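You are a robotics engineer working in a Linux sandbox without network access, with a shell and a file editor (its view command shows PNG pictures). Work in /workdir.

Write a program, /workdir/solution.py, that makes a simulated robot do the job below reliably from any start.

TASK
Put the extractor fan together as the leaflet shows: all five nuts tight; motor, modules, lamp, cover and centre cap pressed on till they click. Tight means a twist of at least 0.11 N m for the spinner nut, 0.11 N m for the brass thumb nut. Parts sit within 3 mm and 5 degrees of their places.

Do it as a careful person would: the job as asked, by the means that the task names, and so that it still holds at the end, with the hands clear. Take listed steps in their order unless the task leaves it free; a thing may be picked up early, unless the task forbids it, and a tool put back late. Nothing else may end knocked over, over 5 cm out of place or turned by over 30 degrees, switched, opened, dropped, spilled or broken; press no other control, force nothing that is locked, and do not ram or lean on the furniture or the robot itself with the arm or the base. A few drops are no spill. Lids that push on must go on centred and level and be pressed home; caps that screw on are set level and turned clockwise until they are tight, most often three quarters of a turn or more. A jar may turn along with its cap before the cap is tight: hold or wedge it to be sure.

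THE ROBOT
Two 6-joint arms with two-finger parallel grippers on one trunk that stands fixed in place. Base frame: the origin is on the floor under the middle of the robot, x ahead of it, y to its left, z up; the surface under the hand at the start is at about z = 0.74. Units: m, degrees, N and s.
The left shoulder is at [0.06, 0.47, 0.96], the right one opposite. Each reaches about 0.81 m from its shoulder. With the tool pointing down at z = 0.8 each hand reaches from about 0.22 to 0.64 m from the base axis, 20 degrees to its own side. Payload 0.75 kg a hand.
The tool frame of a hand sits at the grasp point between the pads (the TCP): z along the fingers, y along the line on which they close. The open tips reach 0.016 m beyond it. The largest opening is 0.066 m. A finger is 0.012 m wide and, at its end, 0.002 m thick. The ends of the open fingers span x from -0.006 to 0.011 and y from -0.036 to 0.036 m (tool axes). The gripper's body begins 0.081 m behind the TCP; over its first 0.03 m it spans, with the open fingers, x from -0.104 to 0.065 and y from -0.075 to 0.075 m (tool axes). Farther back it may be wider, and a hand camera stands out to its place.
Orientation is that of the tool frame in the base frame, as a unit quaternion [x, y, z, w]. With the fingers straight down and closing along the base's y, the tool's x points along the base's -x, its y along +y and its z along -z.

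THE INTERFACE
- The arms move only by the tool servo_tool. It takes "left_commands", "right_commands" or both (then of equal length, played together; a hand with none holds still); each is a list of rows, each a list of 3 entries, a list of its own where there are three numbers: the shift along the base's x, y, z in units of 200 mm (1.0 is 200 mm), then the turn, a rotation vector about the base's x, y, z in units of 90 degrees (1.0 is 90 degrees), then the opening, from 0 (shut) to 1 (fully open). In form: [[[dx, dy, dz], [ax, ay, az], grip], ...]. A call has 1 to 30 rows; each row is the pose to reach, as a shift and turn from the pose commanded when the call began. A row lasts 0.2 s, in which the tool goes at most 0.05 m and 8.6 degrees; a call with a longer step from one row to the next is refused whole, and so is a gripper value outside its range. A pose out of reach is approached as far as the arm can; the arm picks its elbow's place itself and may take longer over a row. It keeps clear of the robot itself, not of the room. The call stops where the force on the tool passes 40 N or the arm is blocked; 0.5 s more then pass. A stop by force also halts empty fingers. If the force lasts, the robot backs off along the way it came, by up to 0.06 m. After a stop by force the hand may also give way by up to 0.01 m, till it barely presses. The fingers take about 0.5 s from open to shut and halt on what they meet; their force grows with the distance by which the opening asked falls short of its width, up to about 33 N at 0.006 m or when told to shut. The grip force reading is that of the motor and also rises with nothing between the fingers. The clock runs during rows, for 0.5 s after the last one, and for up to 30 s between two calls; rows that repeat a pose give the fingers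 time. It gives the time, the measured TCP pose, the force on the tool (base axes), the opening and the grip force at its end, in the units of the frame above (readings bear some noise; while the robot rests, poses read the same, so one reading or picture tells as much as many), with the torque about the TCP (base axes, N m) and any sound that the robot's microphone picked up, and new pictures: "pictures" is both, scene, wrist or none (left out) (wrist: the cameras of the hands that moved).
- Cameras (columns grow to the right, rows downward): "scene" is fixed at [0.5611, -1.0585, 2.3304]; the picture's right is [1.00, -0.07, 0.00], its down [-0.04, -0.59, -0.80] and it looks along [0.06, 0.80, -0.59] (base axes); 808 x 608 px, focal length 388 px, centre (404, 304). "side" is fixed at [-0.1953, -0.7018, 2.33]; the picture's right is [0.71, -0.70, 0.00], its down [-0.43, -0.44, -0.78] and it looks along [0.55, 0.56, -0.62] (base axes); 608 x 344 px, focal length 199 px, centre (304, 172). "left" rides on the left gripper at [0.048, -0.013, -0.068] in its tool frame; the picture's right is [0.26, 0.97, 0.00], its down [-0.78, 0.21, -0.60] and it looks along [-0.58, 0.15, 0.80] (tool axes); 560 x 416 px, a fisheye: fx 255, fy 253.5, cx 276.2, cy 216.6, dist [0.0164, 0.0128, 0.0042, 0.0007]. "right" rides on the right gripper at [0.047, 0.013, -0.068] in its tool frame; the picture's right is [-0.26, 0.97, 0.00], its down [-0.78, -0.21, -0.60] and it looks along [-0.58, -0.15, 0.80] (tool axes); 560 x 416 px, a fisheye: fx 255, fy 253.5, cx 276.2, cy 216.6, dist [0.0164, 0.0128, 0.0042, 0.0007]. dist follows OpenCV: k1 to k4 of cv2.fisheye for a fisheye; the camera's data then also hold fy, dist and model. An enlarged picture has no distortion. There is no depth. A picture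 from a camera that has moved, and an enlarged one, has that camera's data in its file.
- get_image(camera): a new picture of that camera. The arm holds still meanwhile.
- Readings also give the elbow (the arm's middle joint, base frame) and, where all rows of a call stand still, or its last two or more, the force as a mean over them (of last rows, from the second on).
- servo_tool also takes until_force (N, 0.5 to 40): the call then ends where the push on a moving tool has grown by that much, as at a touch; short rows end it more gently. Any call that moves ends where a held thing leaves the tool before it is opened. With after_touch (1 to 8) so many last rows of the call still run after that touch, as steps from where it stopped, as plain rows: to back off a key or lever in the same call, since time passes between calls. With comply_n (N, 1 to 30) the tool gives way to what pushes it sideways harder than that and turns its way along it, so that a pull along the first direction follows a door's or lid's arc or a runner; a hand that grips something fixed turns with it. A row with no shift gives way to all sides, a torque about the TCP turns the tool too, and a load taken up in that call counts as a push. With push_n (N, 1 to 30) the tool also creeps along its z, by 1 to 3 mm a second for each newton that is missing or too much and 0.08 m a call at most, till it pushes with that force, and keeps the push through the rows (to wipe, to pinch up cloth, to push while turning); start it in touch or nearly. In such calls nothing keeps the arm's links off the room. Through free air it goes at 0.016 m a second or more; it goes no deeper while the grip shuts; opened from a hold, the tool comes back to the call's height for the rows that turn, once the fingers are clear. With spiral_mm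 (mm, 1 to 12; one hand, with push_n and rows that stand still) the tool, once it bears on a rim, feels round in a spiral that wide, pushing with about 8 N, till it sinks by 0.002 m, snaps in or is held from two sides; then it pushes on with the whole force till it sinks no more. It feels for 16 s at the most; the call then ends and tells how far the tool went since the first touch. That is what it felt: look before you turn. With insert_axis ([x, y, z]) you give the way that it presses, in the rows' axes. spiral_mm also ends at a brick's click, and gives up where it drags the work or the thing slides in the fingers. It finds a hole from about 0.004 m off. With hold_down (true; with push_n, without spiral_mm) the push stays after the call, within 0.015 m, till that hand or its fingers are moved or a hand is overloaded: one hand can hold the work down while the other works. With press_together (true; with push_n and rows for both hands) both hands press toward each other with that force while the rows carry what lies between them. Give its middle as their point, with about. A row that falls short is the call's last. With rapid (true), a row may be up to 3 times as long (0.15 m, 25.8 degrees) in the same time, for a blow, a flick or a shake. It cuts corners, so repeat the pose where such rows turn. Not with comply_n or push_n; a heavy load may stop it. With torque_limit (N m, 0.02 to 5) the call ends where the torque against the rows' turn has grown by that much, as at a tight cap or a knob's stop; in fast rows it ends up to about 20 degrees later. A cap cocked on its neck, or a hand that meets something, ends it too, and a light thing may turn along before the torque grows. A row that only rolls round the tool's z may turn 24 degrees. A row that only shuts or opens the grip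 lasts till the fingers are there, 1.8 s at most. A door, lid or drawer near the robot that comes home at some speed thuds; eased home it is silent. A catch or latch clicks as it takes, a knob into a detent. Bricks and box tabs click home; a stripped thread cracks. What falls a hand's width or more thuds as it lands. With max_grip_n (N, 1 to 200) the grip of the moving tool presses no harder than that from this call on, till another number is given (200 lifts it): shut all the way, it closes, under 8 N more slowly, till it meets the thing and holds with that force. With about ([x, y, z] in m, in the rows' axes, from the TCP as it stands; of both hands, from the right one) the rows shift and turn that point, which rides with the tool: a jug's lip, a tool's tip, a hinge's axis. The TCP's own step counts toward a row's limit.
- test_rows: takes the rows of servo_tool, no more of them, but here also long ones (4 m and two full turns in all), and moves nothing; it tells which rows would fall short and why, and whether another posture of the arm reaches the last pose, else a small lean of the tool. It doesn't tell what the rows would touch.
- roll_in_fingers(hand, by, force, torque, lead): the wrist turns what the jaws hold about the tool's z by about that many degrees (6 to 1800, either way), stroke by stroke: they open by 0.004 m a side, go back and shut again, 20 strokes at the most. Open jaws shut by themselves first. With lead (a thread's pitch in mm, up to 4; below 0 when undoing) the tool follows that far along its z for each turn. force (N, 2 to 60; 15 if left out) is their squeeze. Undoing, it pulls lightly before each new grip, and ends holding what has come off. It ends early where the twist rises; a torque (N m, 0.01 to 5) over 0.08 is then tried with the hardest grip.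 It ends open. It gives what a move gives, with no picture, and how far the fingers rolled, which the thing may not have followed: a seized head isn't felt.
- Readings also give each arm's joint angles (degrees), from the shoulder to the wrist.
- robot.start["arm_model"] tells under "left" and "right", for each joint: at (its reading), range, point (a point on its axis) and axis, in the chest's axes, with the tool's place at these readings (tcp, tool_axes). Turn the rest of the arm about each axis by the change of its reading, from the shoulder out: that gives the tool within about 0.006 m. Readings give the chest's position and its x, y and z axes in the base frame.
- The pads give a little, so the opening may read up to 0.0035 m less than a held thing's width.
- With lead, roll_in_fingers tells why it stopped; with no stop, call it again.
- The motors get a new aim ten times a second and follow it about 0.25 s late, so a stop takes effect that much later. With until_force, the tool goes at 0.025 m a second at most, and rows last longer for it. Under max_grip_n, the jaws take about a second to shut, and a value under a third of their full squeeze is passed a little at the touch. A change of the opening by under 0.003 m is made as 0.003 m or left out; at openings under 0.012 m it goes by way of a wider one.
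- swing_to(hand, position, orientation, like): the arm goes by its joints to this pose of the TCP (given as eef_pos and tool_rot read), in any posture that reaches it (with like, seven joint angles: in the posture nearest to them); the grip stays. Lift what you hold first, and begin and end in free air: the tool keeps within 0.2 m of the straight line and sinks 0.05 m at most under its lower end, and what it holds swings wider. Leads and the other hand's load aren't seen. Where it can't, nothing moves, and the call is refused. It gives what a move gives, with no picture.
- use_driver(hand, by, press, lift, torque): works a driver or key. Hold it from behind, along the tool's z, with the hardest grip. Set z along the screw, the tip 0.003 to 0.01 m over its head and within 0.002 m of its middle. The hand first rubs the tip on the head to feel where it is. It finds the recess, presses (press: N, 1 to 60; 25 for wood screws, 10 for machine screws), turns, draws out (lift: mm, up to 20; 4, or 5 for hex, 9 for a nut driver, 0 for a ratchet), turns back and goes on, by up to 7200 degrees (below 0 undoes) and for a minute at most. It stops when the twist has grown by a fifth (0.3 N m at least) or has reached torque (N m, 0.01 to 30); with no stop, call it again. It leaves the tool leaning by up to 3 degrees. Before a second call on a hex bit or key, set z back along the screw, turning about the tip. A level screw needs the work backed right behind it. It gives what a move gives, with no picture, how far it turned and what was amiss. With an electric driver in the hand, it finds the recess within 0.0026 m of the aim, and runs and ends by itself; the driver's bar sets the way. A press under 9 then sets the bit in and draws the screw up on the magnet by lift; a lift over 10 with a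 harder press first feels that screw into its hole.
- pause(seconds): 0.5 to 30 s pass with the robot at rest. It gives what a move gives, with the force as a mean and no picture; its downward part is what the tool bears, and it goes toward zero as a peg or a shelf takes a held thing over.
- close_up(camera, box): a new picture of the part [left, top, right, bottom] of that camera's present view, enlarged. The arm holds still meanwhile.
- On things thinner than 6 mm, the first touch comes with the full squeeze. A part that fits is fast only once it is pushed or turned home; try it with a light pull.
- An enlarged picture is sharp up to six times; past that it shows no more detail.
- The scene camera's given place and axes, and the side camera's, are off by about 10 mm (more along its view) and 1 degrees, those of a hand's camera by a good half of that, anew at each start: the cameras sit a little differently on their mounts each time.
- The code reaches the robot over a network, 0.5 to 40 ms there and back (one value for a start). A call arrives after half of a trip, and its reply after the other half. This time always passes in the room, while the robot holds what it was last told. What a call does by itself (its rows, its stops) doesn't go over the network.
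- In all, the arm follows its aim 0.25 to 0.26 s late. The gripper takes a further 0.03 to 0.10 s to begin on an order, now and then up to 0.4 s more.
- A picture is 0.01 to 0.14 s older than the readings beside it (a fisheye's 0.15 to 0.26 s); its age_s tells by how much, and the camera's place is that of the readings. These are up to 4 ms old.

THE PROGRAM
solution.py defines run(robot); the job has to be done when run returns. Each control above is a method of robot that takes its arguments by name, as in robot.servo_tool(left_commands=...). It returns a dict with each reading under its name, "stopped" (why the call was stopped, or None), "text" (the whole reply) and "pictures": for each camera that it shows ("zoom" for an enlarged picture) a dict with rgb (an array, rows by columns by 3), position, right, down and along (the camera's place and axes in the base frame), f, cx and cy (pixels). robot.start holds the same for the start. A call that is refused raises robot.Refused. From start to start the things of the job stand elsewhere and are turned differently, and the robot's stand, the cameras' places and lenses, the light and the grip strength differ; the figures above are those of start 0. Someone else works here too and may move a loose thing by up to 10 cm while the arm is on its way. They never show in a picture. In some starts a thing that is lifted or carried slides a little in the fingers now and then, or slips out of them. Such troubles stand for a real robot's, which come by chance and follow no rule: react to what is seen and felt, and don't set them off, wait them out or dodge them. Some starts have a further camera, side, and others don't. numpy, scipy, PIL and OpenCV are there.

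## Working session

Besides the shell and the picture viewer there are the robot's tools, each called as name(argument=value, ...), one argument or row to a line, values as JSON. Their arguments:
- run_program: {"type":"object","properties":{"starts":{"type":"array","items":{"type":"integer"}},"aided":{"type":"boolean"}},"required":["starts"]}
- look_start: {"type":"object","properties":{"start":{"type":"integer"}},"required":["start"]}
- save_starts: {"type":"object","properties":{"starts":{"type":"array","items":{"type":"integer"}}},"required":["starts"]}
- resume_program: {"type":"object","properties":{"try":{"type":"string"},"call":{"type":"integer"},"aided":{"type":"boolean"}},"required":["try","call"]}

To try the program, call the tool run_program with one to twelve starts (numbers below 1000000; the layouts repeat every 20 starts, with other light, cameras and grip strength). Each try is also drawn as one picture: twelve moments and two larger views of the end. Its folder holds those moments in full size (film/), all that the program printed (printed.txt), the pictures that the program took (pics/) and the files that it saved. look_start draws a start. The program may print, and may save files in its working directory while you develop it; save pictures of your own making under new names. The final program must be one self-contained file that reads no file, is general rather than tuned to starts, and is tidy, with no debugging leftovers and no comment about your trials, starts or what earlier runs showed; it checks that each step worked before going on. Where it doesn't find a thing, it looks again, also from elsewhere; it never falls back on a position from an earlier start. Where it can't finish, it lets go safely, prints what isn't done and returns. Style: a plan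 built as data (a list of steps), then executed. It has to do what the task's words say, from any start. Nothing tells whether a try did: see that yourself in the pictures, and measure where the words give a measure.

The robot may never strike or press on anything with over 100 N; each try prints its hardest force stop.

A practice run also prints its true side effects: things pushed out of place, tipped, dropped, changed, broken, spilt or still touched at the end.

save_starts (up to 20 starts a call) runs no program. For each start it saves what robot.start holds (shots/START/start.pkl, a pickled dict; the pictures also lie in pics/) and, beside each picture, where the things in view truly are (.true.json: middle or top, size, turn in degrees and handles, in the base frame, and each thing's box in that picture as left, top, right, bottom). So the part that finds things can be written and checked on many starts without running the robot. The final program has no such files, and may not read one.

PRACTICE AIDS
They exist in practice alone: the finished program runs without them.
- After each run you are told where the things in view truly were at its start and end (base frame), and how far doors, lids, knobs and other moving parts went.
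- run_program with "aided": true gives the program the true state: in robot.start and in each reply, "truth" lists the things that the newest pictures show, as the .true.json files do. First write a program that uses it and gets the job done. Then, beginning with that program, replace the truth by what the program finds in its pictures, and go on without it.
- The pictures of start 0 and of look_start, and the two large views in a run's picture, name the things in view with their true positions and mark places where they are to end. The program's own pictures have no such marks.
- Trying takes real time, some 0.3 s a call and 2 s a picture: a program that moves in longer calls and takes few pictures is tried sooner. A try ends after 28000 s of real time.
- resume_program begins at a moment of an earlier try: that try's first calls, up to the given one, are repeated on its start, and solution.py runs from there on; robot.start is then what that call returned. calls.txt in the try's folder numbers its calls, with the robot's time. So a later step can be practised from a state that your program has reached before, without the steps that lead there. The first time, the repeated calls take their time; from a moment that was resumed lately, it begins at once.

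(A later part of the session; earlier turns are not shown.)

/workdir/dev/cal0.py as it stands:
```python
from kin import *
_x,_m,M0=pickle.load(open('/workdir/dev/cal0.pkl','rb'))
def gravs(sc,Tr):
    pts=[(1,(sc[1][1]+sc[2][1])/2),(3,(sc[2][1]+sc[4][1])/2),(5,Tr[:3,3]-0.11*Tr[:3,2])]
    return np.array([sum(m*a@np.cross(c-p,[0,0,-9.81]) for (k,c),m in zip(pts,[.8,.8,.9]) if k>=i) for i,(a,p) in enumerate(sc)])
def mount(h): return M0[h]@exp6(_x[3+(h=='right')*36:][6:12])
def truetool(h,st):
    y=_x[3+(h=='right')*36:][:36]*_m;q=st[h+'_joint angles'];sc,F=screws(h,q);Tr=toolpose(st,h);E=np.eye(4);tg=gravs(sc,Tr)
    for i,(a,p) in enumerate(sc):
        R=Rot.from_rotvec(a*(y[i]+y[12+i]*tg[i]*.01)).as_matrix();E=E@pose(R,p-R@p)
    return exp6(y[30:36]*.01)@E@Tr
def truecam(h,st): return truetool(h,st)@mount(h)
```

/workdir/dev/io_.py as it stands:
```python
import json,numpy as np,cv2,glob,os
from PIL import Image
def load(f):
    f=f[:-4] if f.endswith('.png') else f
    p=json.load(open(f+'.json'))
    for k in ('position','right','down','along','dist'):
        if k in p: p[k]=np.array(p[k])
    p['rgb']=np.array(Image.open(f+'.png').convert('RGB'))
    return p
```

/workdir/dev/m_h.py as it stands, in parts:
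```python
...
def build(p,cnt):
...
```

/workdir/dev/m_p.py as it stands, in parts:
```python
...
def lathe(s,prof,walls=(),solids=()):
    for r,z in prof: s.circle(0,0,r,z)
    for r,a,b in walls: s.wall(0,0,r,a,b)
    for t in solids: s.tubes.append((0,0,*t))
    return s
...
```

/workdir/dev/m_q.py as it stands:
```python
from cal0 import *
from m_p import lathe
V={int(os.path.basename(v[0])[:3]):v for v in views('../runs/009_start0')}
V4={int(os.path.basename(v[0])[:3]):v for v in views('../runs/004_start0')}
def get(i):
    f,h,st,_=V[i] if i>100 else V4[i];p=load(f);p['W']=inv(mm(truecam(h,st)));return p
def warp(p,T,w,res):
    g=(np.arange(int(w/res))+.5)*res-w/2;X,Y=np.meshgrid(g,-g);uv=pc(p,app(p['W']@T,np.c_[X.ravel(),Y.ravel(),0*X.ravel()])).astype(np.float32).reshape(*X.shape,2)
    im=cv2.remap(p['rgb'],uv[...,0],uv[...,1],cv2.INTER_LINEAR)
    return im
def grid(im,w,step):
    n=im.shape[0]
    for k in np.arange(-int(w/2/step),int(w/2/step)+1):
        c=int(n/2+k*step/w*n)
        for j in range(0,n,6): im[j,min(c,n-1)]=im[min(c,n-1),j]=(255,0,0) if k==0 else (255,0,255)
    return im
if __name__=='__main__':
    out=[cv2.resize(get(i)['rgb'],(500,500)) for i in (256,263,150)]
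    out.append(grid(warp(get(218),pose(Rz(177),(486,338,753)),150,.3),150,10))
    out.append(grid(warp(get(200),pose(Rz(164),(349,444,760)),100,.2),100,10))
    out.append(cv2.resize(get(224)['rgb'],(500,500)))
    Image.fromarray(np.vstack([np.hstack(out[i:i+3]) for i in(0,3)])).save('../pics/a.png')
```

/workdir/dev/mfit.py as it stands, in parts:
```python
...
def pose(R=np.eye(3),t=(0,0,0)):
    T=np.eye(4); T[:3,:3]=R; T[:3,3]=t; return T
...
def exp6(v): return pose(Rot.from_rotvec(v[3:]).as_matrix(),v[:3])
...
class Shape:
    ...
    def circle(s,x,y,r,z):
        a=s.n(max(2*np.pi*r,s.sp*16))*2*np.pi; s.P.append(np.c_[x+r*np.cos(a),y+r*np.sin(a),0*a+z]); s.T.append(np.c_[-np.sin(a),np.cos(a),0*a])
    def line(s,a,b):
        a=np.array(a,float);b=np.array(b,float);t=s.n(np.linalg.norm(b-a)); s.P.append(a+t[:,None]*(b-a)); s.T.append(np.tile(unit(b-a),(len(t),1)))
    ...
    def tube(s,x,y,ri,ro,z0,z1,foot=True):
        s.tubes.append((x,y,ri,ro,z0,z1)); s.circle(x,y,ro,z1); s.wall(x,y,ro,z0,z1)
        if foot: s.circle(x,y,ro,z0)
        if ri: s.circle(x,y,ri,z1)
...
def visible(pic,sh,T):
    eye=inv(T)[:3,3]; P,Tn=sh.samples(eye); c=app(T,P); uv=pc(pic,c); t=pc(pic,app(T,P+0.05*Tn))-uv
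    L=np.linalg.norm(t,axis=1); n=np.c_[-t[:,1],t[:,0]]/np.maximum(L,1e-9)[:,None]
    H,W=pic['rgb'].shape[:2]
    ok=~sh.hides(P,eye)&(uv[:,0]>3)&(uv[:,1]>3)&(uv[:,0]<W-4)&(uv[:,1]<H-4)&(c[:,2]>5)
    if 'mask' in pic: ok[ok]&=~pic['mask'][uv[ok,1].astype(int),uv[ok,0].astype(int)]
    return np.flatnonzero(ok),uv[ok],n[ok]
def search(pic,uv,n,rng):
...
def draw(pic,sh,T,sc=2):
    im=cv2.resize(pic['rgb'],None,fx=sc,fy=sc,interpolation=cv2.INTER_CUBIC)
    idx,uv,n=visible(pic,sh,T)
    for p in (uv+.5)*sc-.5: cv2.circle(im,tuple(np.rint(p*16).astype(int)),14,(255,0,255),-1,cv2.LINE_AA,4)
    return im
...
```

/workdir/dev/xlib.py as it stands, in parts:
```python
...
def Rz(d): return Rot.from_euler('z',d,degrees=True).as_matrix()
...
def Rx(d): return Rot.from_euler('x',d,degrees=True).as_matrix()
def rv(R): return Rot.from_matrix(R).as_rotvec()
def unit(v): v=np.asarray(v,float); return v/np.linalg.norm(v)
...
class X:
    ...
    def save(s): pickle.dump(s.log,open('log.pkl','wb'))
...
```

View /workdir/pics/a.png

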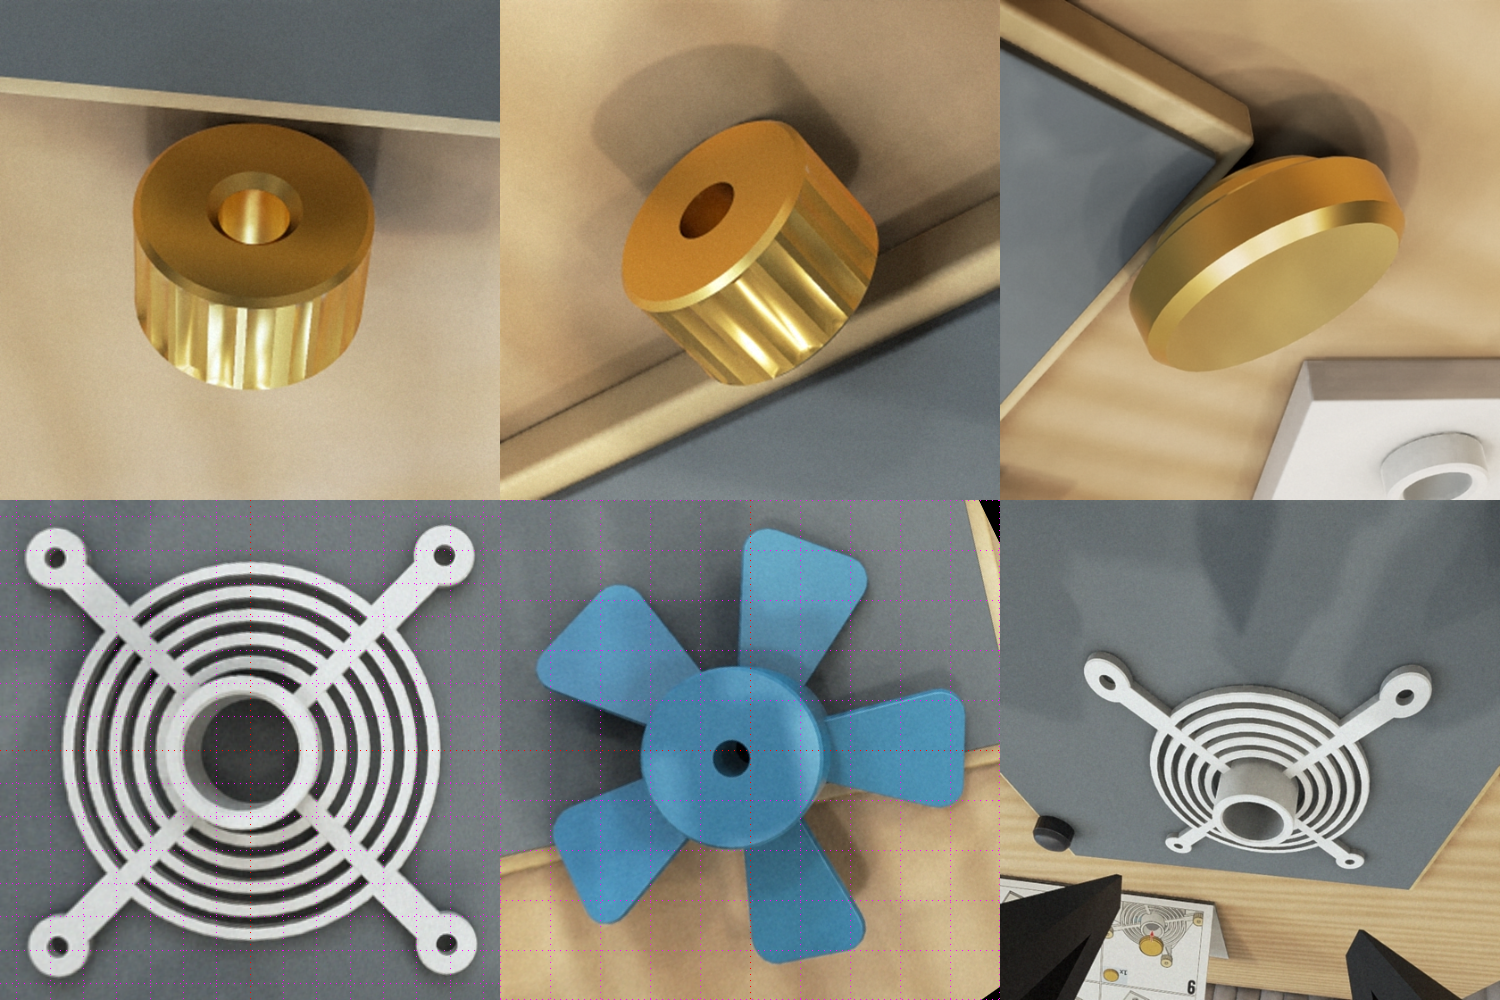

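```bash
cd /workdir/dev; cat > m_r.py <<'E'
from m_q import *
class L(Shape):
    def __init__(s,c,sp=1): super().__init__(c,sp); s.cones=[]
    def cone(s,r0,z0,r1,z1):
        t=s.n(np.hypot(r1-r0,z1-z0)*2); s.cones.append((r0+t*(r1-r0),z0+t*(z1-z0),(r1-r0)/(z1-z0)))
    def samples(s,eye):
        P,T=super().samples(eye);P=[P];T=[T]
        for r,z,k in s.cones:
            c=(r[0]+k*(eye[2]-z[0]))/np.hypot(*eye[:2]);a0=np.arctan2(eye[1],eye[0]);da=np.arccos(np.clip(c,-1,1))
            for a in(a0+da,a0-da):
                P.append(np.c_[r*np.cos(a),r*np.sin(a),z if abs(c)<1 else z*0+1e4]);T.append(np.tile(unit([k*np.cos(a),k*np.sin(a),1]),(len(r),1)))
        return np.concatenate(P),np.concatenate(T)
def motor(p,c): return lathe(L(c),[(20,p['b']),(20,p['o0']),(20,p['o1']),(20,p['t0']),(p['r1'],p['t']),(p['br'],p['bz']),(p['sr'],p['bz']),(p['sr'],p['s0']),(p['sr2'],p['s1'])],[(20,p['b'],p['t0']),(p['sr'],p['bz'],p['s0'])],[(0,20,p['b'],p['t0']),(0,p['r1'],0,p['t']),(0,p['br'],0,p['bz']),(0,p['sr'],0,p['s0']),(0,p['sr2'],0,p['s1'])])
def nut(p,c): return lathe(L(c),[(p['r'],p['b']),(p['r'],p['t0']),(p['r1'],12),(p['h'],12)],[(p['r'],p['b'],p['t0'])],[(p['h'],p['r'],p['b'],p['t0']),(p['h'],p['r1'],0,12)])
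def nutl(p,c): return lathe(L(c),[(p['r'],p['b']),(p['r'],p['t0']),(p['r1'],12),(p['h'],12),(p['r0'],0),(p['h0'],0),(p['h'],p['hz'])],[(p['r'],p['b'],p['t0'])],[(p['h0'],p['r'],p['b'],p['t0']),(p['h0'],p['r1'],0,12),(p['h'],p['r1'],p['hz'],12)])
def lamp(p,c): return lathe(L(c),[(7,p['b']),(7,p['m']),(7,p['t0']),(p['r1'],24)],[(7,p['b'],p['t0'])],[(0,7,p['b'],p['t0']),(0,p['r1'],0,24)])
def cap(p,c): return lathe(L(c),[(p['r'],p['b']),(p['r'],p['t0']),(p['r1'],14),(p['pr'],p['pz'])],[(p['r'],p['b'],p['t0'])],[(0,p['r'],p['b'],p['t0']),(0,p['r1'],8,14),(0,p['pr'],p['pz'],8)])
def spinner(p,c):
    s=lathe(L(c),[(p['r'],p['b']),(p['r'],p['t0'])],[(p['r'],p['b'],p['t0'])],[(0,p['r'],p['b'],p['t0']),(0,p['r1'],1,p['z1']),(0,p['r2'],1,p['z2'])])
    s.cone(p['r'],p['t0'],p['r1'],p['z1']);s.cone(p['r1'],p['z1'],p['r2'],p['z2']);s.circle(0,0,p['r1'],p['z1']);s.circle(0,0,p['r2'],p['z2']);return s
def timer(p,c):
    s=L(c);s.box(0,0,p['w'],p['L'],0,p['h']);s.tube(0,0,0,p['br'],p['h'],p['bz']);return s
def grille(p,c):
    s=L(c,2);s.tube(0,0,p['hi'],p['ho'],0,p['hz'],foot=False)
    for k in range(6):
        r=p['r0']+k*p['dr'];s.tube(0,0,r-p['rw'],r+p['rw'],0,p['rz'],foot=False)
    for a in(-1,1):
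        for b in(-1,1):
            s.tube(p['e']*a,p['e']*b,p['ei'],p['eo'],0,p['ez'])
            u=np.array([a,b,0])/2**.5;v=np.array([-b,a,0])/2**.5
            for g in(-1,1): s.line(u*58+g*v*p['aw']+[0,0,p['ez']],u*72+g*v*p['aw']+[0,0,p['ez']])
    return s
def impeller(p,c):
    s=L(c);s.tube(0,0,p['hi'],p['ho'],14,24,foot=False);s.tubes.append((0,0,0,p['ho'],0,20))
    for k in range(5):
        R=Rz(72*k)@Rx(p['pit']);f=lambda x,y:R@[x,y,0]+[0,0,p['z']]
        w=lambda x:p['w0']+(p['w1']-p['w0'])*(x-16)/22
        for g in(-1,1): s.line(f(17,g*w(17)+p['y']),f(38,g*w(38)+p['y']))
        s.line(f(p['R'],-8+p['y']),f(p['R'],8+p['y']))
    return s
def joint(pics,T,build,par,free,rngs):
    par=dict(par);D=np.zeros((len(pics),3))
    for rng in rngs:
        sh=build(par,None);fr=free if rng<=9 else [];shs=[build({**par,k:par[k]+0.01},sh.counts) for k in fr];Js=[];rs=[];Ws=[]
        for i,p in enumerate(pics):
            G=pose(t=D[i])@p['W'];idx,uv,n=visible(p,sh,G@T);off,w=search(p,uv,n,rng);m=uv+off[:,None]*n;eye=inv(G@T)[:3,3]
            f=lambda s,T:((pc(p,app(T,s.samples(eye)[0][idx]))-m)*n).sum(1)
            r=f(sh,G@T);A=np.zeros((len(r),6+len(fr)+D.size))
            A[:,:6+len(fr)]=np.stack([(f(sh,G@T@exp6(e*1e-4))-r)/1e-4 for e in np.eye(6)]+[(f(s,G@T)-r)/.01 for s in shs],1)
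            A[:,6+len(fr)+3*i:][:,:3]=np.stack([(f(sh,pose(t=e*1e-3)@G@T)-r)/1e-3 for e in np.eye(3)],1)
            Js.append(A);rs.append(r);Ws.append(w/(1+(r/(rng*.3))**2))
        J=np.vstack(Js);r=np.concatenate(rs);W=np.concatenate(Ws);pr=np.r_[[1]*3,[300]*3,[3]*len(fr),[100]*D.size]
        d=-np.linalg.solve(J.T@(J*W[:,None])+np.diag(pr),J.T@(W*r)+np.r_[np.zeros(6+len(fr)),100*D.ravel()])
        T=T@exp6(d[:6]);D+=d[6+len(fr):].reshape(-1,3)
        for k,v in zip(fr,d[6:]): par[k]+=v
    print('med %.2f'%np.median(np.abs(r)),T[:3,3].round(1),np.degrees(rv(T[:3,:3])).round(1),'D',np.abs(D).max().round(2),{k:round(float(v),2) for k,v in par.items()})
    return par,[pose(t=D[i])@p['W']@T for i,p in enumerate(pics)]
J=[('motor',motor,dict(b=1.5,o0=16,o1=24,t0=28.5,r1=18.5,t=30,br=6,bz=31,sr=3,s0=62,sr2=2.2,s1=63),[181,185,188,192,12,15],pose(Rz(0),(321,216,749))),
('nut',nut,dict(r=10,b=.8,t0=11.2,r1=9.2,h=2.9),[161,164,167,171],pose(Rz(0),(531,-230,749))),
('nutl',nutl,dict(r=10,b=.8,t0=11.2,r1=9.2,h=2.9,r0=9.2,h0=4,hz=1),[253,256,260,263],pose(Rx(90),(468,175,750))),
('lamp',lamp,dict(b=.5,m=12,t0=22,r1=5),[124,128,131,135,85,89],pose(Rz(0),(528,-367,749))),
('spinner',spinner,dict(r=12,b=.5,t0=11,r1=10,z1=15,r2=6,z2=17.3),[235,239,242,245,39],pose(Rz(0),(534,189,749))),
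('timer',timer,dict(w=22,L=34,h=28,br=5,bz=29.5),[105,109,113,116],pose(Rz(178),(400,-192,749))),
('cap',cap,dict(r=21,b=6,t0=12,r1=19,pr=14.5,pz=.5),[143,146,150,153,93,97],pose(Rot.from_rotvec(np.radians(23)*unit([-.7,-.7,0])).as_matrix(),(305,-177,745.5))),
('grille',grille,dict(hi=14.8,ho=18,hz=24,r0=21.5,dr=6.7,rw=1.6,rz=3,e=58,ei=3.2,eo=9,ez=4,aw=4),[218,221,224,228,28,31],pose(Rz(177),(486,338,749))),
('imp',impeller,dict(hi=3.1,ho=15,pit=25,z=9,w0=6,w1=12,R=44,y=0),[200,203,206,210,20,23],pose(Rz(164),(349,444,749)))]
if __name__=='__main__':
  out=[]
  for name,b,par,ids,T in J:
    if len(sys.argv)>1 and name not in sys.argv: continue
    pics=[get(i) for i in ids];print(name,end=' ')
    par,Ts=joint(pics,T,b,par,list(par),(30,25,20,20,15,15,12,12,10,10,9,8,7,6,5,4,4,3,3,3) if name!='grille' else (6,5,4,4,3,3,3,2,2,2))
    out.append(cv2.resize(draw(pics[2],b(par,None),Ts[2]),(500,500),interpolation=cv2.INTER_AREA)[::-1,::-1])
  out+=[out[0]*0]*(-len(out)%3)
  Image.fromarray(np.vstack([np.hstack(out[i:i+3]) for i in range(0,len(out),3)])).save('../pics/a.png')
E
python3 m_r.py
```

```text
motor med 0.44 [321.6 216.4 749.8] [-0.1  0.  -4.5] D 2.11 {'b': 1.47, 'o0': 15.91, 'o1': 23.86, 't0': 28.53, 'r1': 18.55, 't': 30.13, 'br': 6.04, 'bz': 30.96, 'sr': 3.03, 's0': 62.12, 'sr2': 1.99, 's1': 63.17}
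nut med 0.39 [ 531.8 -230.   749. ] [ 0.2 -0.1  0.2] D 1.16 {'r': 9.99, 'b': 0.48, 't0': 11.37, 'r1': 9.38, 'h': 2.93}
nutl med 0.46 [468.7 174.8 749.8] [90.  -4.2 -5.9] D 0.1 {'r': 10.04, 'b': 0.59, 't0': 11.41, 'r1': 9.49, 'h': 2.96, 'r0': 9.45, 'h0': 3.99, 'hz': 1.03}
lamp med 0.30 [ 529.6 -367.   749.5] [-0.2 -0.1  0.8] D 1.16 {'b': 0.16, 'm': 12.09, 't0': 21.94, 'r1': 5.01}
spinner med 0.63 [533.6 189.7 749.7] [ 0.2 -0.6 -0.5] D 1.07 {'r': 12.04, 'b': -0.11, 't0': 10.26, 'r1': 10.09, 'z1': 14.48, 'r2': 6.31, 'z2': 16.76}Traceback (most recent call last):
  File "/workdir/dev/m_r.py", line 71, in <module>
    pics=[get(i) for i in ids];print(name,end=' ')
          ~~~^^^
  File "/workdir/dev/m_q.py", line 6, in get
    f,h,st,_=V[i] if i>100 else V4[i];p=load(f);p['W']=inv(mm(truecam(h,st)));return p
             ~^^^
KeyError: 105
```

View /workdir/pics/a.png

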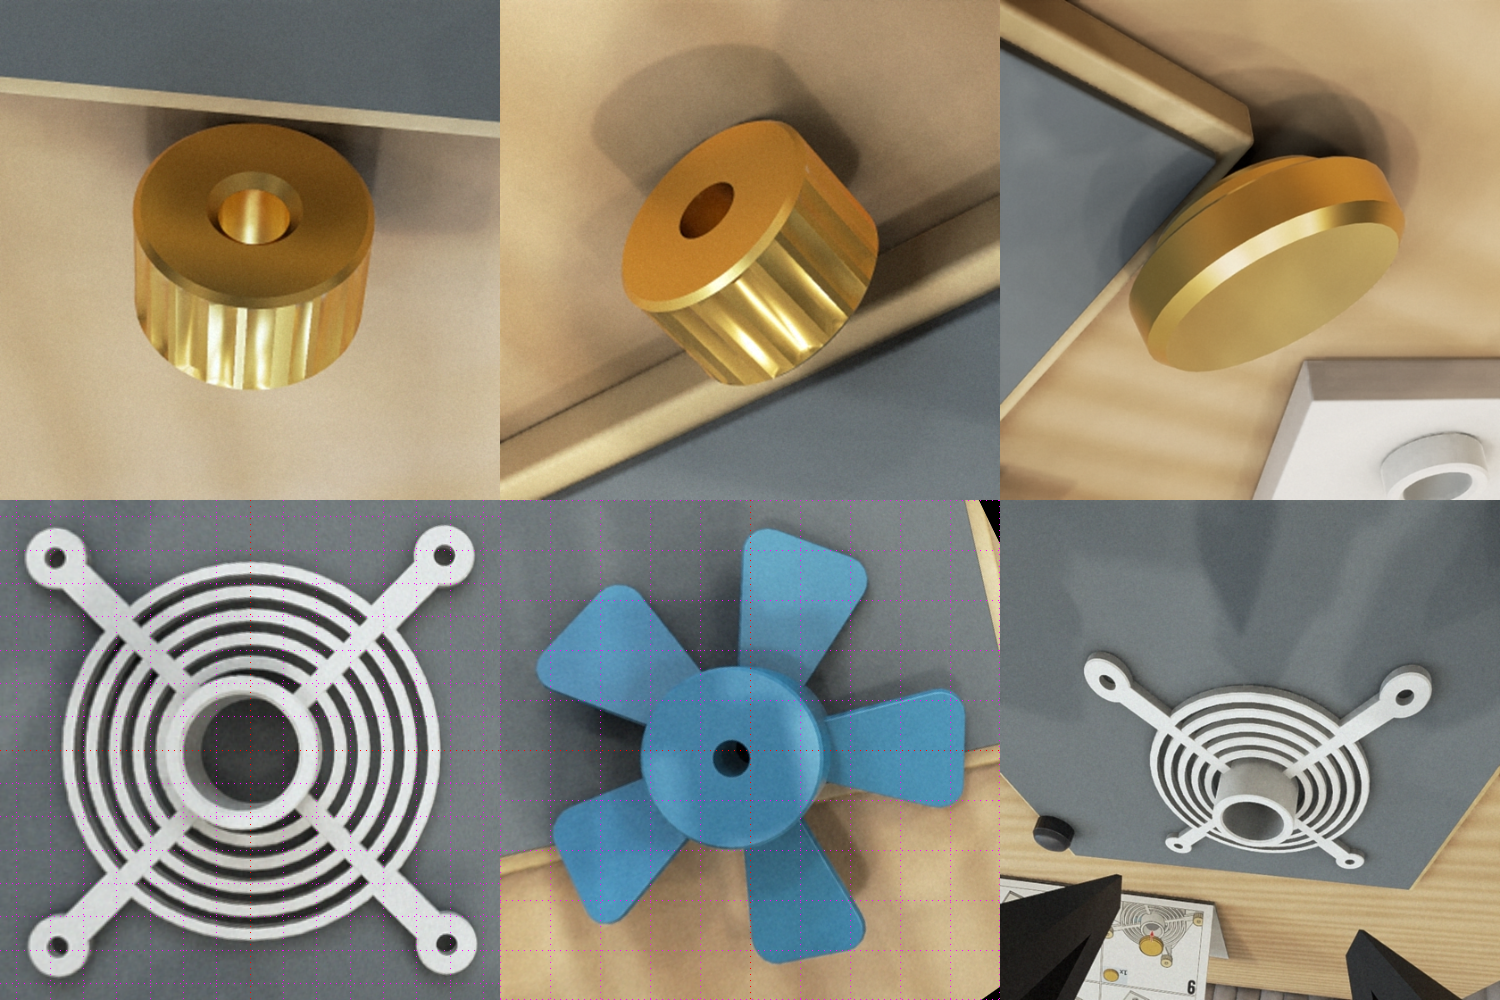

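```bash
cd /workdir; ls; ls dev runs; wc -l dev/*.py; cat dev/xlib.py; cat dev/mk.sh
```

```text
dev
pics
runs
shots
solution.py
start0
t_list.py
dev:
__pycache__
a7.py
a8.py
cal0.pkl
cal0.py
e1.py
e2.py
e3.py
e4.py
e5.py
e6.py
io_.py
kin.py
m_h.py
m_p.py
m_q.py
m_r.py
mfit.py
mk.sh
mont.py
xlib.py

runs:
002_start0
003_start0
004_start0
005_start0
006_start0
007_start0
008_start0
009_start0
   18 dev/a7.py
   33 dev/a8.py
   12 dev/cal0.py
   11 dev/e1.py
   25 dev/e2.py
   23 dev/e3.py
   16 dev/e4.py
   27 dev/e5.py
   31 dev/e6.py
    9 dev/io_.py
   37 dev/kin.py
   28 dev/m_h.py
   52 dev/m_p.py
   22 dev/m_q.py
   75 dev/m_r.py
  146 dev/mfit.py
   12 dev/mont.py
   61 dev/xlib.py
  638 total
import numpy as np, pickle, time, os, sys
from scipy.spatial.transform import Rotation as Rot
np.set_printoptions(precision=4, suppress=True, linewidth=200)
DOWN=np.array([[-1.,0,0],[0,1,0],[0,0,-1]])
def Rz(d): return Rot.from_euler('z',d,degrees=True).as_matrix()
def Ry(d): return Rot.from_euler('y',d,degrees=True).as_matrix()
def Rx(d): return Rot.from_euler('x',d,degrees=True).as_matrix()
def rv(R): return Rot.from_matrix(R).as_rotvec()
def unit(v): v=np.asarray(v,float); return v/np.linalg.norm(v)
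def ray(pic,uv):
    uv=np.atleast_2d(uv).astype(float)
    x=(uv[:,0]-pic['cx'])/pic['f']; y=(uv[:,1]-pic['cy'])/pic.get('fy',pic['f'])
    if pic.get('model')=='fisheye':
        r=np.hypot(x,y); t=r.copy(); k=pic['dist']
        for _ in range(8): t=r/(1+k[0]*t**2+k[1]*t**4+k[2]*t**6+k[3]*t**8)
        s=np.sin(t)/np.maximum(r,1e-9); d=np.c_[x*s,y*s,np.cos(t)]
    else: d=np.c_[x,y,np.ones_like(x)]
    return d@np.array([pic['right'],pic['down'],pic['along']])
def proj(pic,P):
    c=(np.atleast_2d(P)-pic['position'])@np.array([pic['right'],pic['down'],pic['along']]).T
    if pic.get('model')=='fisheye':
        r=np.hypot(c[:,0],c[:,1]); t=np.arctan2(r,c[:,2]); k=pic['dist']
        s=t*(1+k[0]*t**2+k[1]*t**4+k[2]*t**6+k[3]*t**8)/np.maximum(r,1e-12)
    else: s=1/c[:,2]
    return np.c_[pic['cx']+pic['f']*c[:,0]*s,pic['cy']+pic.get('fy',pic['f'])*c[:,1]*s]
class X:
    def __init__(s,robot):
        s.r=robot; s.st=dict(robot.start); s.grip={'left':1.,'right':1.}; s.log=[]; s.cam={}
        s.pics=dict(robot.start.get('pictures',{}))
    def call(s,name,**k):
        t=time.time(); r=getattr(s.r,name)(**k)
        s.st.update({a:b for a,b in r.items() if a not in('pictures',)})
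        s.pics.update(r.get('pictures',{}))
        s.log.append((name,k,{a:(b if a!='pictures' else {c:{x:y for x,y in p.items() if x!='rgb'} for c,p in b.items()}) for a,b in r.items()}))
        return r
    def save(s): pickle.dump(s.log,open('log.pkl','wb'))
    def pos(s,h): return np.array(s.st[h+'_eef_pos'])
    def rot(s,h): return Rot.from_quat(s.st[h+'_tool_rot']).as_matrix()
    def force(s,h): return np.array(s.st[h+'_wrist_force'])
    def shift(s,h,d,w=(0,0,0),grip=None,step=0.04,hold=1,**k):
        d=np.array(d,float); w=np.array(w,float)
        if grip is not None: s.grip[h]=grip
        n=max(1,int(np.ceil(max(np.linalg.norm(d)/step,np.degrees(np.linalg.norm(w))/8))))
        m=int(np.ceil(n/26)); n=int(np.ceil(n/m))
        for j in range(m):
            rows=[[list(d/m*min(i+1,n)/n/0.2),list(w/m*min(i+1,n)/n/(np.pi/2)),s.grip[h]] for i in range(n+(hold if j==m-1 else 0))]
            r=s.call('servo_tool',**{h+'_commands':rows},**k)
            if r['stopped']: break
        return r
    def goto(s,h,p,R,it=2,**k):
        for i in range(it):
            r=s.shift(h,np.array(p)-s.pos(h),rv(R@s.rot(h).T),**k)
            if r['stopped']: print('stopped',r['stopped'])
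        return r
    def img(s,c): return s.call('get_image',camera=c)['pictures'][c]
    def zoom(s,c,P,rad):
        pic=s.pics[c]; uv=proj(pic,P)[0]; px=rad/np.linalg.norm(np.array(P)-pic['position'])*pic['f']
        H,W=pic['rgb'].shape[:2]
        box=[max(0,uv[0]-px),max(0,uv[1]-px),min(W,uv[0]+px),min(H,uv[1]+px)]
        return s.call('close_up',camera=c,box=[float(b) for b in box])['pictures']['zoom']
    def truth(s,name): return [t for t in s.st.get('truth',[]) if t['name']==name]
#!/bin/bash
cd /workdir; cat dev/xlib.py "$@" > solution.py
```

```bash
cd /workdir/dev; cat mfit.py; cat kin.py
```

```text
"""dev toolkit: parametrised edge models and bundle fit"""
from xlib import *
from io_ import *
from scipy.optimize import least_squares
def pose(R=np.eye(3),t=(0,0,0)):
    T=np.eye(4); T[:3,:3]=R; T[:3,3]=t; return T
def inv(T): return pose(T[:3,:3].T,-T[:3,:3].T@T[:3,3])
def app(T,P): return P@T[:3,:3].T+T[:3,3]
def exp6(v): return pose(Rot.from_rotvec(v[3:]).as_matrix(),v[:3])
def campose(p):
    U,_,V=np.linalg.svd(np.array([p['right'],p['down'],p['along']]).T); return pose(U@V,p['position'])
def pc(pic,c):
    if pic.get('model')=='fisheye':
        r=np.hypot(c[:,0],c[:,1]); t=np.arctan2(r,c[:,2]); k=pic['dist']
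        s=t*(1+k[0]*t**2+k[1]*t**4+k[2]*t**6+k[3]*t**8)/np.maximum(r,1e-12)
    else: s=1/np.maximum(c[:,2],1e-4)
    return np.c_[pic['cx']+pic['f']*c[:,0]*s,pic['cy']+pic.get('fy',pic['f'])*c[:,1]*s]-OFF
OFF=0.5
class Shape:
    def __init__(s,counts=None,sp=2.5):
        s.P=[];s.T=[];s.walls=[];s.tubes=[];s.boxes=[];s.counts=[];s.given=counts;s.sp=sp;s.tag=[]
    def n(s,L):
        k=s.given[len(s.counts)] if s.given else max(3,int(L/s.sp)); s.counts.append(k); return (np.arange(k)+.5)/k
    def circle(s,x,y,r,z):
        a=s.n(max(2*np.pi*r,s.sp*16))*2*np.pi; s.P.append(np.c_[x+r*np.cos(a),y+r*np.sin(a),0*a+z]); s.T.append(np.c_[-np.sin(a),np.cos(a),0*a])
    def line(s,a,b):
        a=np.array(a,float);b=np.array(b,float);t=s.n(np.linalg.norm(b-a)); s.P.append(a+t[:,None]*(b-a)); s.T.append(np.tile(unit(b-a),(len(t),1)))
    def wall(s,x,y,r,z0,z1): s.walls.append((x,y,r,z0+(z1-z0)*s.n(abs(z1-z0)*2)))
    def rect(s,x,y,w,h,z):
        c=[(x-w/2,y-h/2,z),(x+w/2,y-h/2,z),(x+w/2,y+h/2,z),(x-w/2,y+h/2,z)]
        for i in range(4): s.line(c[i],c[(i+1)%4])
    def solid(s,x,y,w,h,z0,z1): s.boxes.append((np.array([x,y,(z0+z1)/2]),np.array([w,h,z1-z0])/2))
    def box(s,x,y,w,h,z0,z1,foot=True,solid=True):
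        s.rect(x,y,w,h,z1)
        if foot: s.rect(x,y,w,h,z0)
        for a in(-1,1):
            for b in(-1,1): s.line((x+a*w/2,y+b*h/2,z0),(x+a*w/2,y+b*h/2,z1))
        if solid: s.solid(x,y,w,h,z0,z1)
    def tube(s,x,y,ri,ro,z0,z1,foot=True):
        s.tubes.append((x,y,ri,ro,z0,z1)); s.circle(x,y,ro,z1); s.wall(x,y,ro,z0,z1)
        if foot: s.circle(x,y,ro,z0)
        if ri: s.circle(x,y,ri,z1)
    def samples(s,eye):
        P=list(s.P);T=list(s.T)
        for x,y,r,z in s.walls:
            d=eye[:2]-(x,y); D=np.hypot(*d); a0=np.arctan2(d[1],d[0]); da=np.arccos(min(1,r/D))
            for a in (a0+da,a0-da):
                P.append(np.c_[0*z+x+r*np.cos(a),0*z+y+r*np.sin(a),z]); T.append(np.tile([0,0,1.],(len(z),1)))
        return np.concatenate(P),np.concatenate(T)
    def hides(s,P,eye,e=0.25):
        D=eye-P; D=np.where(np.abs(D)<1e-9,1e-9,D); hid=np.zeros(len(P),bool)
        for c,h in s.boxes:
            a=(c-h+e-P)/D;b=(c+h-e-P)/D
            hid|=np.maximum(np.minimum(a,b).max(1),0)<np.minimum(np.maximum(a,b).min(1),1)
        A=D[:,0]**2+D[:,1]**2
        for x,y,ri,ro,z0,z1 in s.tubes:
            a=(z0+e-P[:,2])/D[:,2];b=(z1-e-P[:,2])/D[:,2]
            px=P[:,0]-x;py=P[:,1]-y;m=-(px*D[:,0]+py*D[:,1])/A;q=m*m-(px*px+py*py)/A
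            w=np.sqrt(np.maximum(q+(ro-e)**2/A,0))
            lo=np.maximum(np.maximum(np.minimum(a,b),m-w),0);hi=np.minimum(np.minimum(np.maximum(a,b),m+w),1)
            h=lo<hi
            if ri:
                w=np.sqrt(np.maximum(q+(ri+e)**2/A,0)); h&=~((lo>=m-w)&(hi<=m+w))
            hid|=h
        return hid
def prep(pic,blur=0.8):
    if 'lab' not in pic:
        pic['lab']=cv2.GaussianBlur(cv2.cvtColor(pic['rgb'].astype(np.float32)/255,cv2.COLOR_RGB2Lab),(0,0),blur)
    return pic['lab']
def visible(pic,sh,T):
    eye=inv(T)[:3,3]; P,Tn=sh.samples(eye); c=app(T,P); uv=pc(pic,c); t=pc(pic,app(T,P+0.05*Tn))-uv
    L=np.linalg.norm(t,axis=1); n=np.c_[-t[:,1],t[:,0]]/np.maximum(L,1e-9)[:,None]
    H,W=pic['rgb'].shape[:2]
    ok=~sh.hides(P,eye)&(uv[:,0]>3)&(uv[:,1]>3)&(uv[:,0]<W-4)&(uv[:,1]<H-4)&(c[:,2]>5)
    if 'mask' in pic: ok[ok]&=~pic['mask'][uv[ok,1].astype(int),uv[ok,0].astype(int)]
    return np.flatnonzero(ok),uv[ok],n[ok]
def search(pic,uv,n,rng):
    lab=prep(pic); k=np.arange(-np.ceil(rng*2)-2,np.ceil(rng*2)+3)*0.5; t=np.c_[n[:,1],-n[:,0]]
    prof=0
    for a in(-2,-1,0,1,2):
        q=(uv[:,None]+k[None,:,None]*n[:,None]+a*t[:,None]).astype(np.float32)
        prof=prof+cv2.remap(lab,q[...,0],q[...,1],cv2.INTER_LINEAR,borderMode=cv2.BORDER_REPLICATE)/5
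    g=np.linalg.norm(prof[:,2:]-prof[:,:-2],axis=2); k=k[1:-1]
    pk=(g[:,1:-1]>=g[:,:-2])&(g[:,1:-1]>g[:,2:])
    sc=pk*(g[:,1:-1]/(g[:,1:-1]+2.0))**2*np.exp(-0.5*(k[1:-1]/(rng*0.6))**2)
    j=sc.argmax(1)+1; i=np.arange(len(j)); a,b,c=g[i,j-1],g[i,j],g[i,j+1]
    off=k[j]+0.5*np.clip(0.5*(a-c)/np.minimum(a-2*b+c,-1e-6),-.5,.5)
    w=np.where(sc.max(1)>0,(b/(b+2.0))**2,0)*(b>0.5)
    return off,w
def fitpose(pic,sh,T,rngs=(12,8,6,4,3,2,2),prior=None):
    for rng in rngs:
        idx,uv,n=visible(pic,sh,T)
        if len(idx)<10: return T,0
        off,w=search(pic,uv,n,rng); m=uv+off[:,None]*n
        P=sh.samples(inv(T)[:3,3])[0][idx]
        for it in range(4):
            r=((pc(pic,app(T,P))-m)*n).sum(1)
            J=np.stack([(((pc(pic,app(T@exp6(e*1e-4),P))-m)*n).sum(1)-r)/1e-4 for e in np.eye(6)],1)
            W=w/(1+(r/(rng*0.25))**2)
            H=J.T@(J*W[:,None])+np.diag([1e-2]*3+[10]*3)
            if prior is not None: H=H+np.diag(prior)
            T=T@exp6(-np.linalg.solve(H,J.T@(W*r)))
    return T,np.mean((np.abs(r)<0.7)*(w>0))
def coarse(pic,sh,T,span=60,step=3):
    lab=cv2.GaussianBlur(prep(pic),(0,0),1.5); gx=cv2.Sobel(lab,cv2.CV_32F,1,0)/8; gy=cv2.Sobel(lab,cv2.CV_32F,0,1)/8
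    a=(gx*gx-gy*gy).sum(2);b=2*(gx*gy).sum(2);m=np.hypot(a,b)+1.0
    a=cv2.GaussianBlur(a/m,(0,0),2);b=cv2.GaussianBlur(b/m,(0,0),2)
    best=(-9,None);H,W=a.shape
    idx,_,n=visible(pic,sh,T);P=sh.samples(inv(T)[:3,3])[0][idx][::2];n=n[::2];c2=n[:,0]**2-n[:,1]**2;s2=2*n[:,0]*n[:,1]
    v=unit(T[:3,3]);u1=unit(np.cross(v,[1,0,0]));u2=np.cross(v,u1)
    for ro in (-.04,0,.04):
      for dz in (-8,0,8):
        c0=app(pose(Rot.from_rotvec(v*ro).as_matrix(),v*dz)@T,P)
        for i in np.arange(-span,span+1,step):
            for j in np.arange(-span,span+1,step):
                Rm=Rot.from_rotvec((u1*i+u2*j)*0.002).as_matrix();uv=np.rint(pc(pic,c0@Rm.T)).astype(int)
                x=np.clip(uv[:,0],0,W-1);y=np.clip(uv[:,1],0,H-1);s=(a[y,x]*c2+b[y,x]*s2).mean()
                if s>best[0]: best=(s,pose(Rm)@pose(Rot.from_rotvec(v*ro).as_matrix(),v*dz)@T)
    return best[1]
def draw(pic,sh,T,sc=2):
    im=cv2.resize(pic['rgb'],None,fx=sc,fy=sc,interpolation=cv2.INTER_CUBIC)
    idx,uv,n=visible(pic,sh,T)
    for p in (uv+.5)*sc-.5: cv2.circle(im,tuple(np.rint(p*16).astype(int)),14,(255,0,255),-1,cv2.LINE_AA,4)
    return im
def bundle(pics,Ts,build,par,free,rngs=(4,3,2,2),verbose=True):
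    par=dict(par);Ts=list(Ts)
    for rng in rngs:
        sh=build(par,None);cnt=sh.counts;shs=[build({**par,k:par[k]+0.01},cnt) for k in free]
        H=np.zeros((len(free),len(free)));g=np.zeros(len(free));keep=[];rs=[]
        for pic,T in zip(pics,Ts):
            idx,uv,n=visible(pic,sh,T);off,w=search(pic,uv,n,rng);m=uv+off[:,None]*n;eye=inv(T)[:3,3]
            f=lambda s,T:((pc(pic,app(T,s.samples(eye)[0][idx]))-m)*n).sum(1)
            r=f(sh,T);W=w/(1+(r/(rng*.25))**2);rs.append(r[w>0])
            A=np.stack([(f(sh,T@exp6(e*1e-4))-r)/1e-4 for e in np.eye(6)],1);B=np.stack([(f(s,T)-r)/.01 for s in shs],1)
            Ai=np.linalg.inv(A.T@(A*W[:,None])+1e-3*np.eye(6));AB=A.T@(B*W[:,None]);Ar=A.T@(W*r)
            H+=B.T@(B*W[:,None])-AB.T@Ai@AB;g+=B.T@(W*r)-AB.T@Ai@Ar;keep.append((Ai,AB,Ar))
        d=-np.linalg.solve(H+1e-1*np.eye(len(free)),g)*1.3
        for k,v in zip(free,d): par[k]+=v
        Ts=[T@exp6(-Ai@(Ar+AB@d)) for T,(Ai,AB,Ar) in zip(Ts,keep)]
    if verbose: print('med',np.median(np.abs(np.concatenate(rs))),{k:round(float(v),2) for k,v in par.items()})
    return par,Ts
def mm(T): T=T.copy(); T[:3,3]*=1000; return T
def fingermask(pic):
    g=cv2.GaussianBlur(pic['rgb'],(0,0),1.5).max(2)<50
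    g=cv2.morphologyEx(g.astype(np.uint8),cv2.MORPH_OPEN,np.ones((15,15)))
    pic['mask']=cv2.dilate(g,np.ones((9,9)))>0
from mfit import *
AM=pickle.load(open('/workdir/shots/0/start.pkl','rb'))['arm_model']
def screws(h,q,AM=AM):
    m=AM[h];T=np.eye(4);out=[]
    for i in (0,1,3,4,5,6):
        a=unit(m['axis'][i]);p=np.array(m['point'][i])+[0,0,.96]
        out.append((T[:3,:3]@a,app(T,p)))
        R=Rot.from_rotvec(a*np.radians(q[i]-m['at'][i])).as_matrix();T=T@pose(R,p-R@p)
    return out,T@pose(np.array(m['tool_axes']).T,np.array(m['tcp'])+[0,0,.96])
def views(run,kind='zoom'):
    """pictures with the readings that belong to them"""
    L=pickle.load(open(run+'/log.pkl','rb'));fs=sorted(f for f in glob.glob(run+'/pics/*.png') if not os.path.basename(f).startswith('000'))
    st={};out=[];k=len(fs)-sum(len(r.get('pictures',{})) for _,_,r in L);prev={}
    for n,a,r in L:
        for h in('left','right'):
            if h+'_commands' in a and h+'_joint angles' in st: prev[h]=st[h+'_joint angles']
        st.update(r)
        for c in r.get('pictures',{}):
            f=fs[k];k+=1
            if c==kind or (kind=='fish' and c in('left','right')): out.append((f,a.get('camera'),dict(st),prev.get(a.get('camera'))))
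    return out
def toolpose(st,h): return pose(Rot.from_quat(st[h+'_tool_rot']).as_matrix(),st[h+'_eef_pos'])
def jac(h,q):
    sc,F=screws(h,q); return np.array([np.r_[np.cross(a,F[:3,3]-p),a] for a,p in sc]).T,F
def ik(h,T,q):
    q=np.array(q,float)
    for i in range(8):
        J,F=jac(h,q); q[[0,1,3,4,5,6]]+=np.degrees(np.linalg.solve(J,np.r_[T[:3,3]-F[:3,3],rv(T[:3,:3]@F[:3,:3].T)]))
    return q
def track(runs,start):
    C={h:toolpose(start,h) for h in('left','right')};out=[]
    for run in runs:
        for n,a,r in pickle.load(open(run+'/log.pkl','rb')):
            for h in C:
                if h+'_commands' in a:
                    d,w,_=a[h+'_commands'][-1];C[h]=pose(Rot.from_rotvec(np.array(w)*np.pi/2).as_matrix()@C[h][:3,:3],C[h][:3,3]+np.array(d)*.2);out.append((h,C[h],r))
    return out
```

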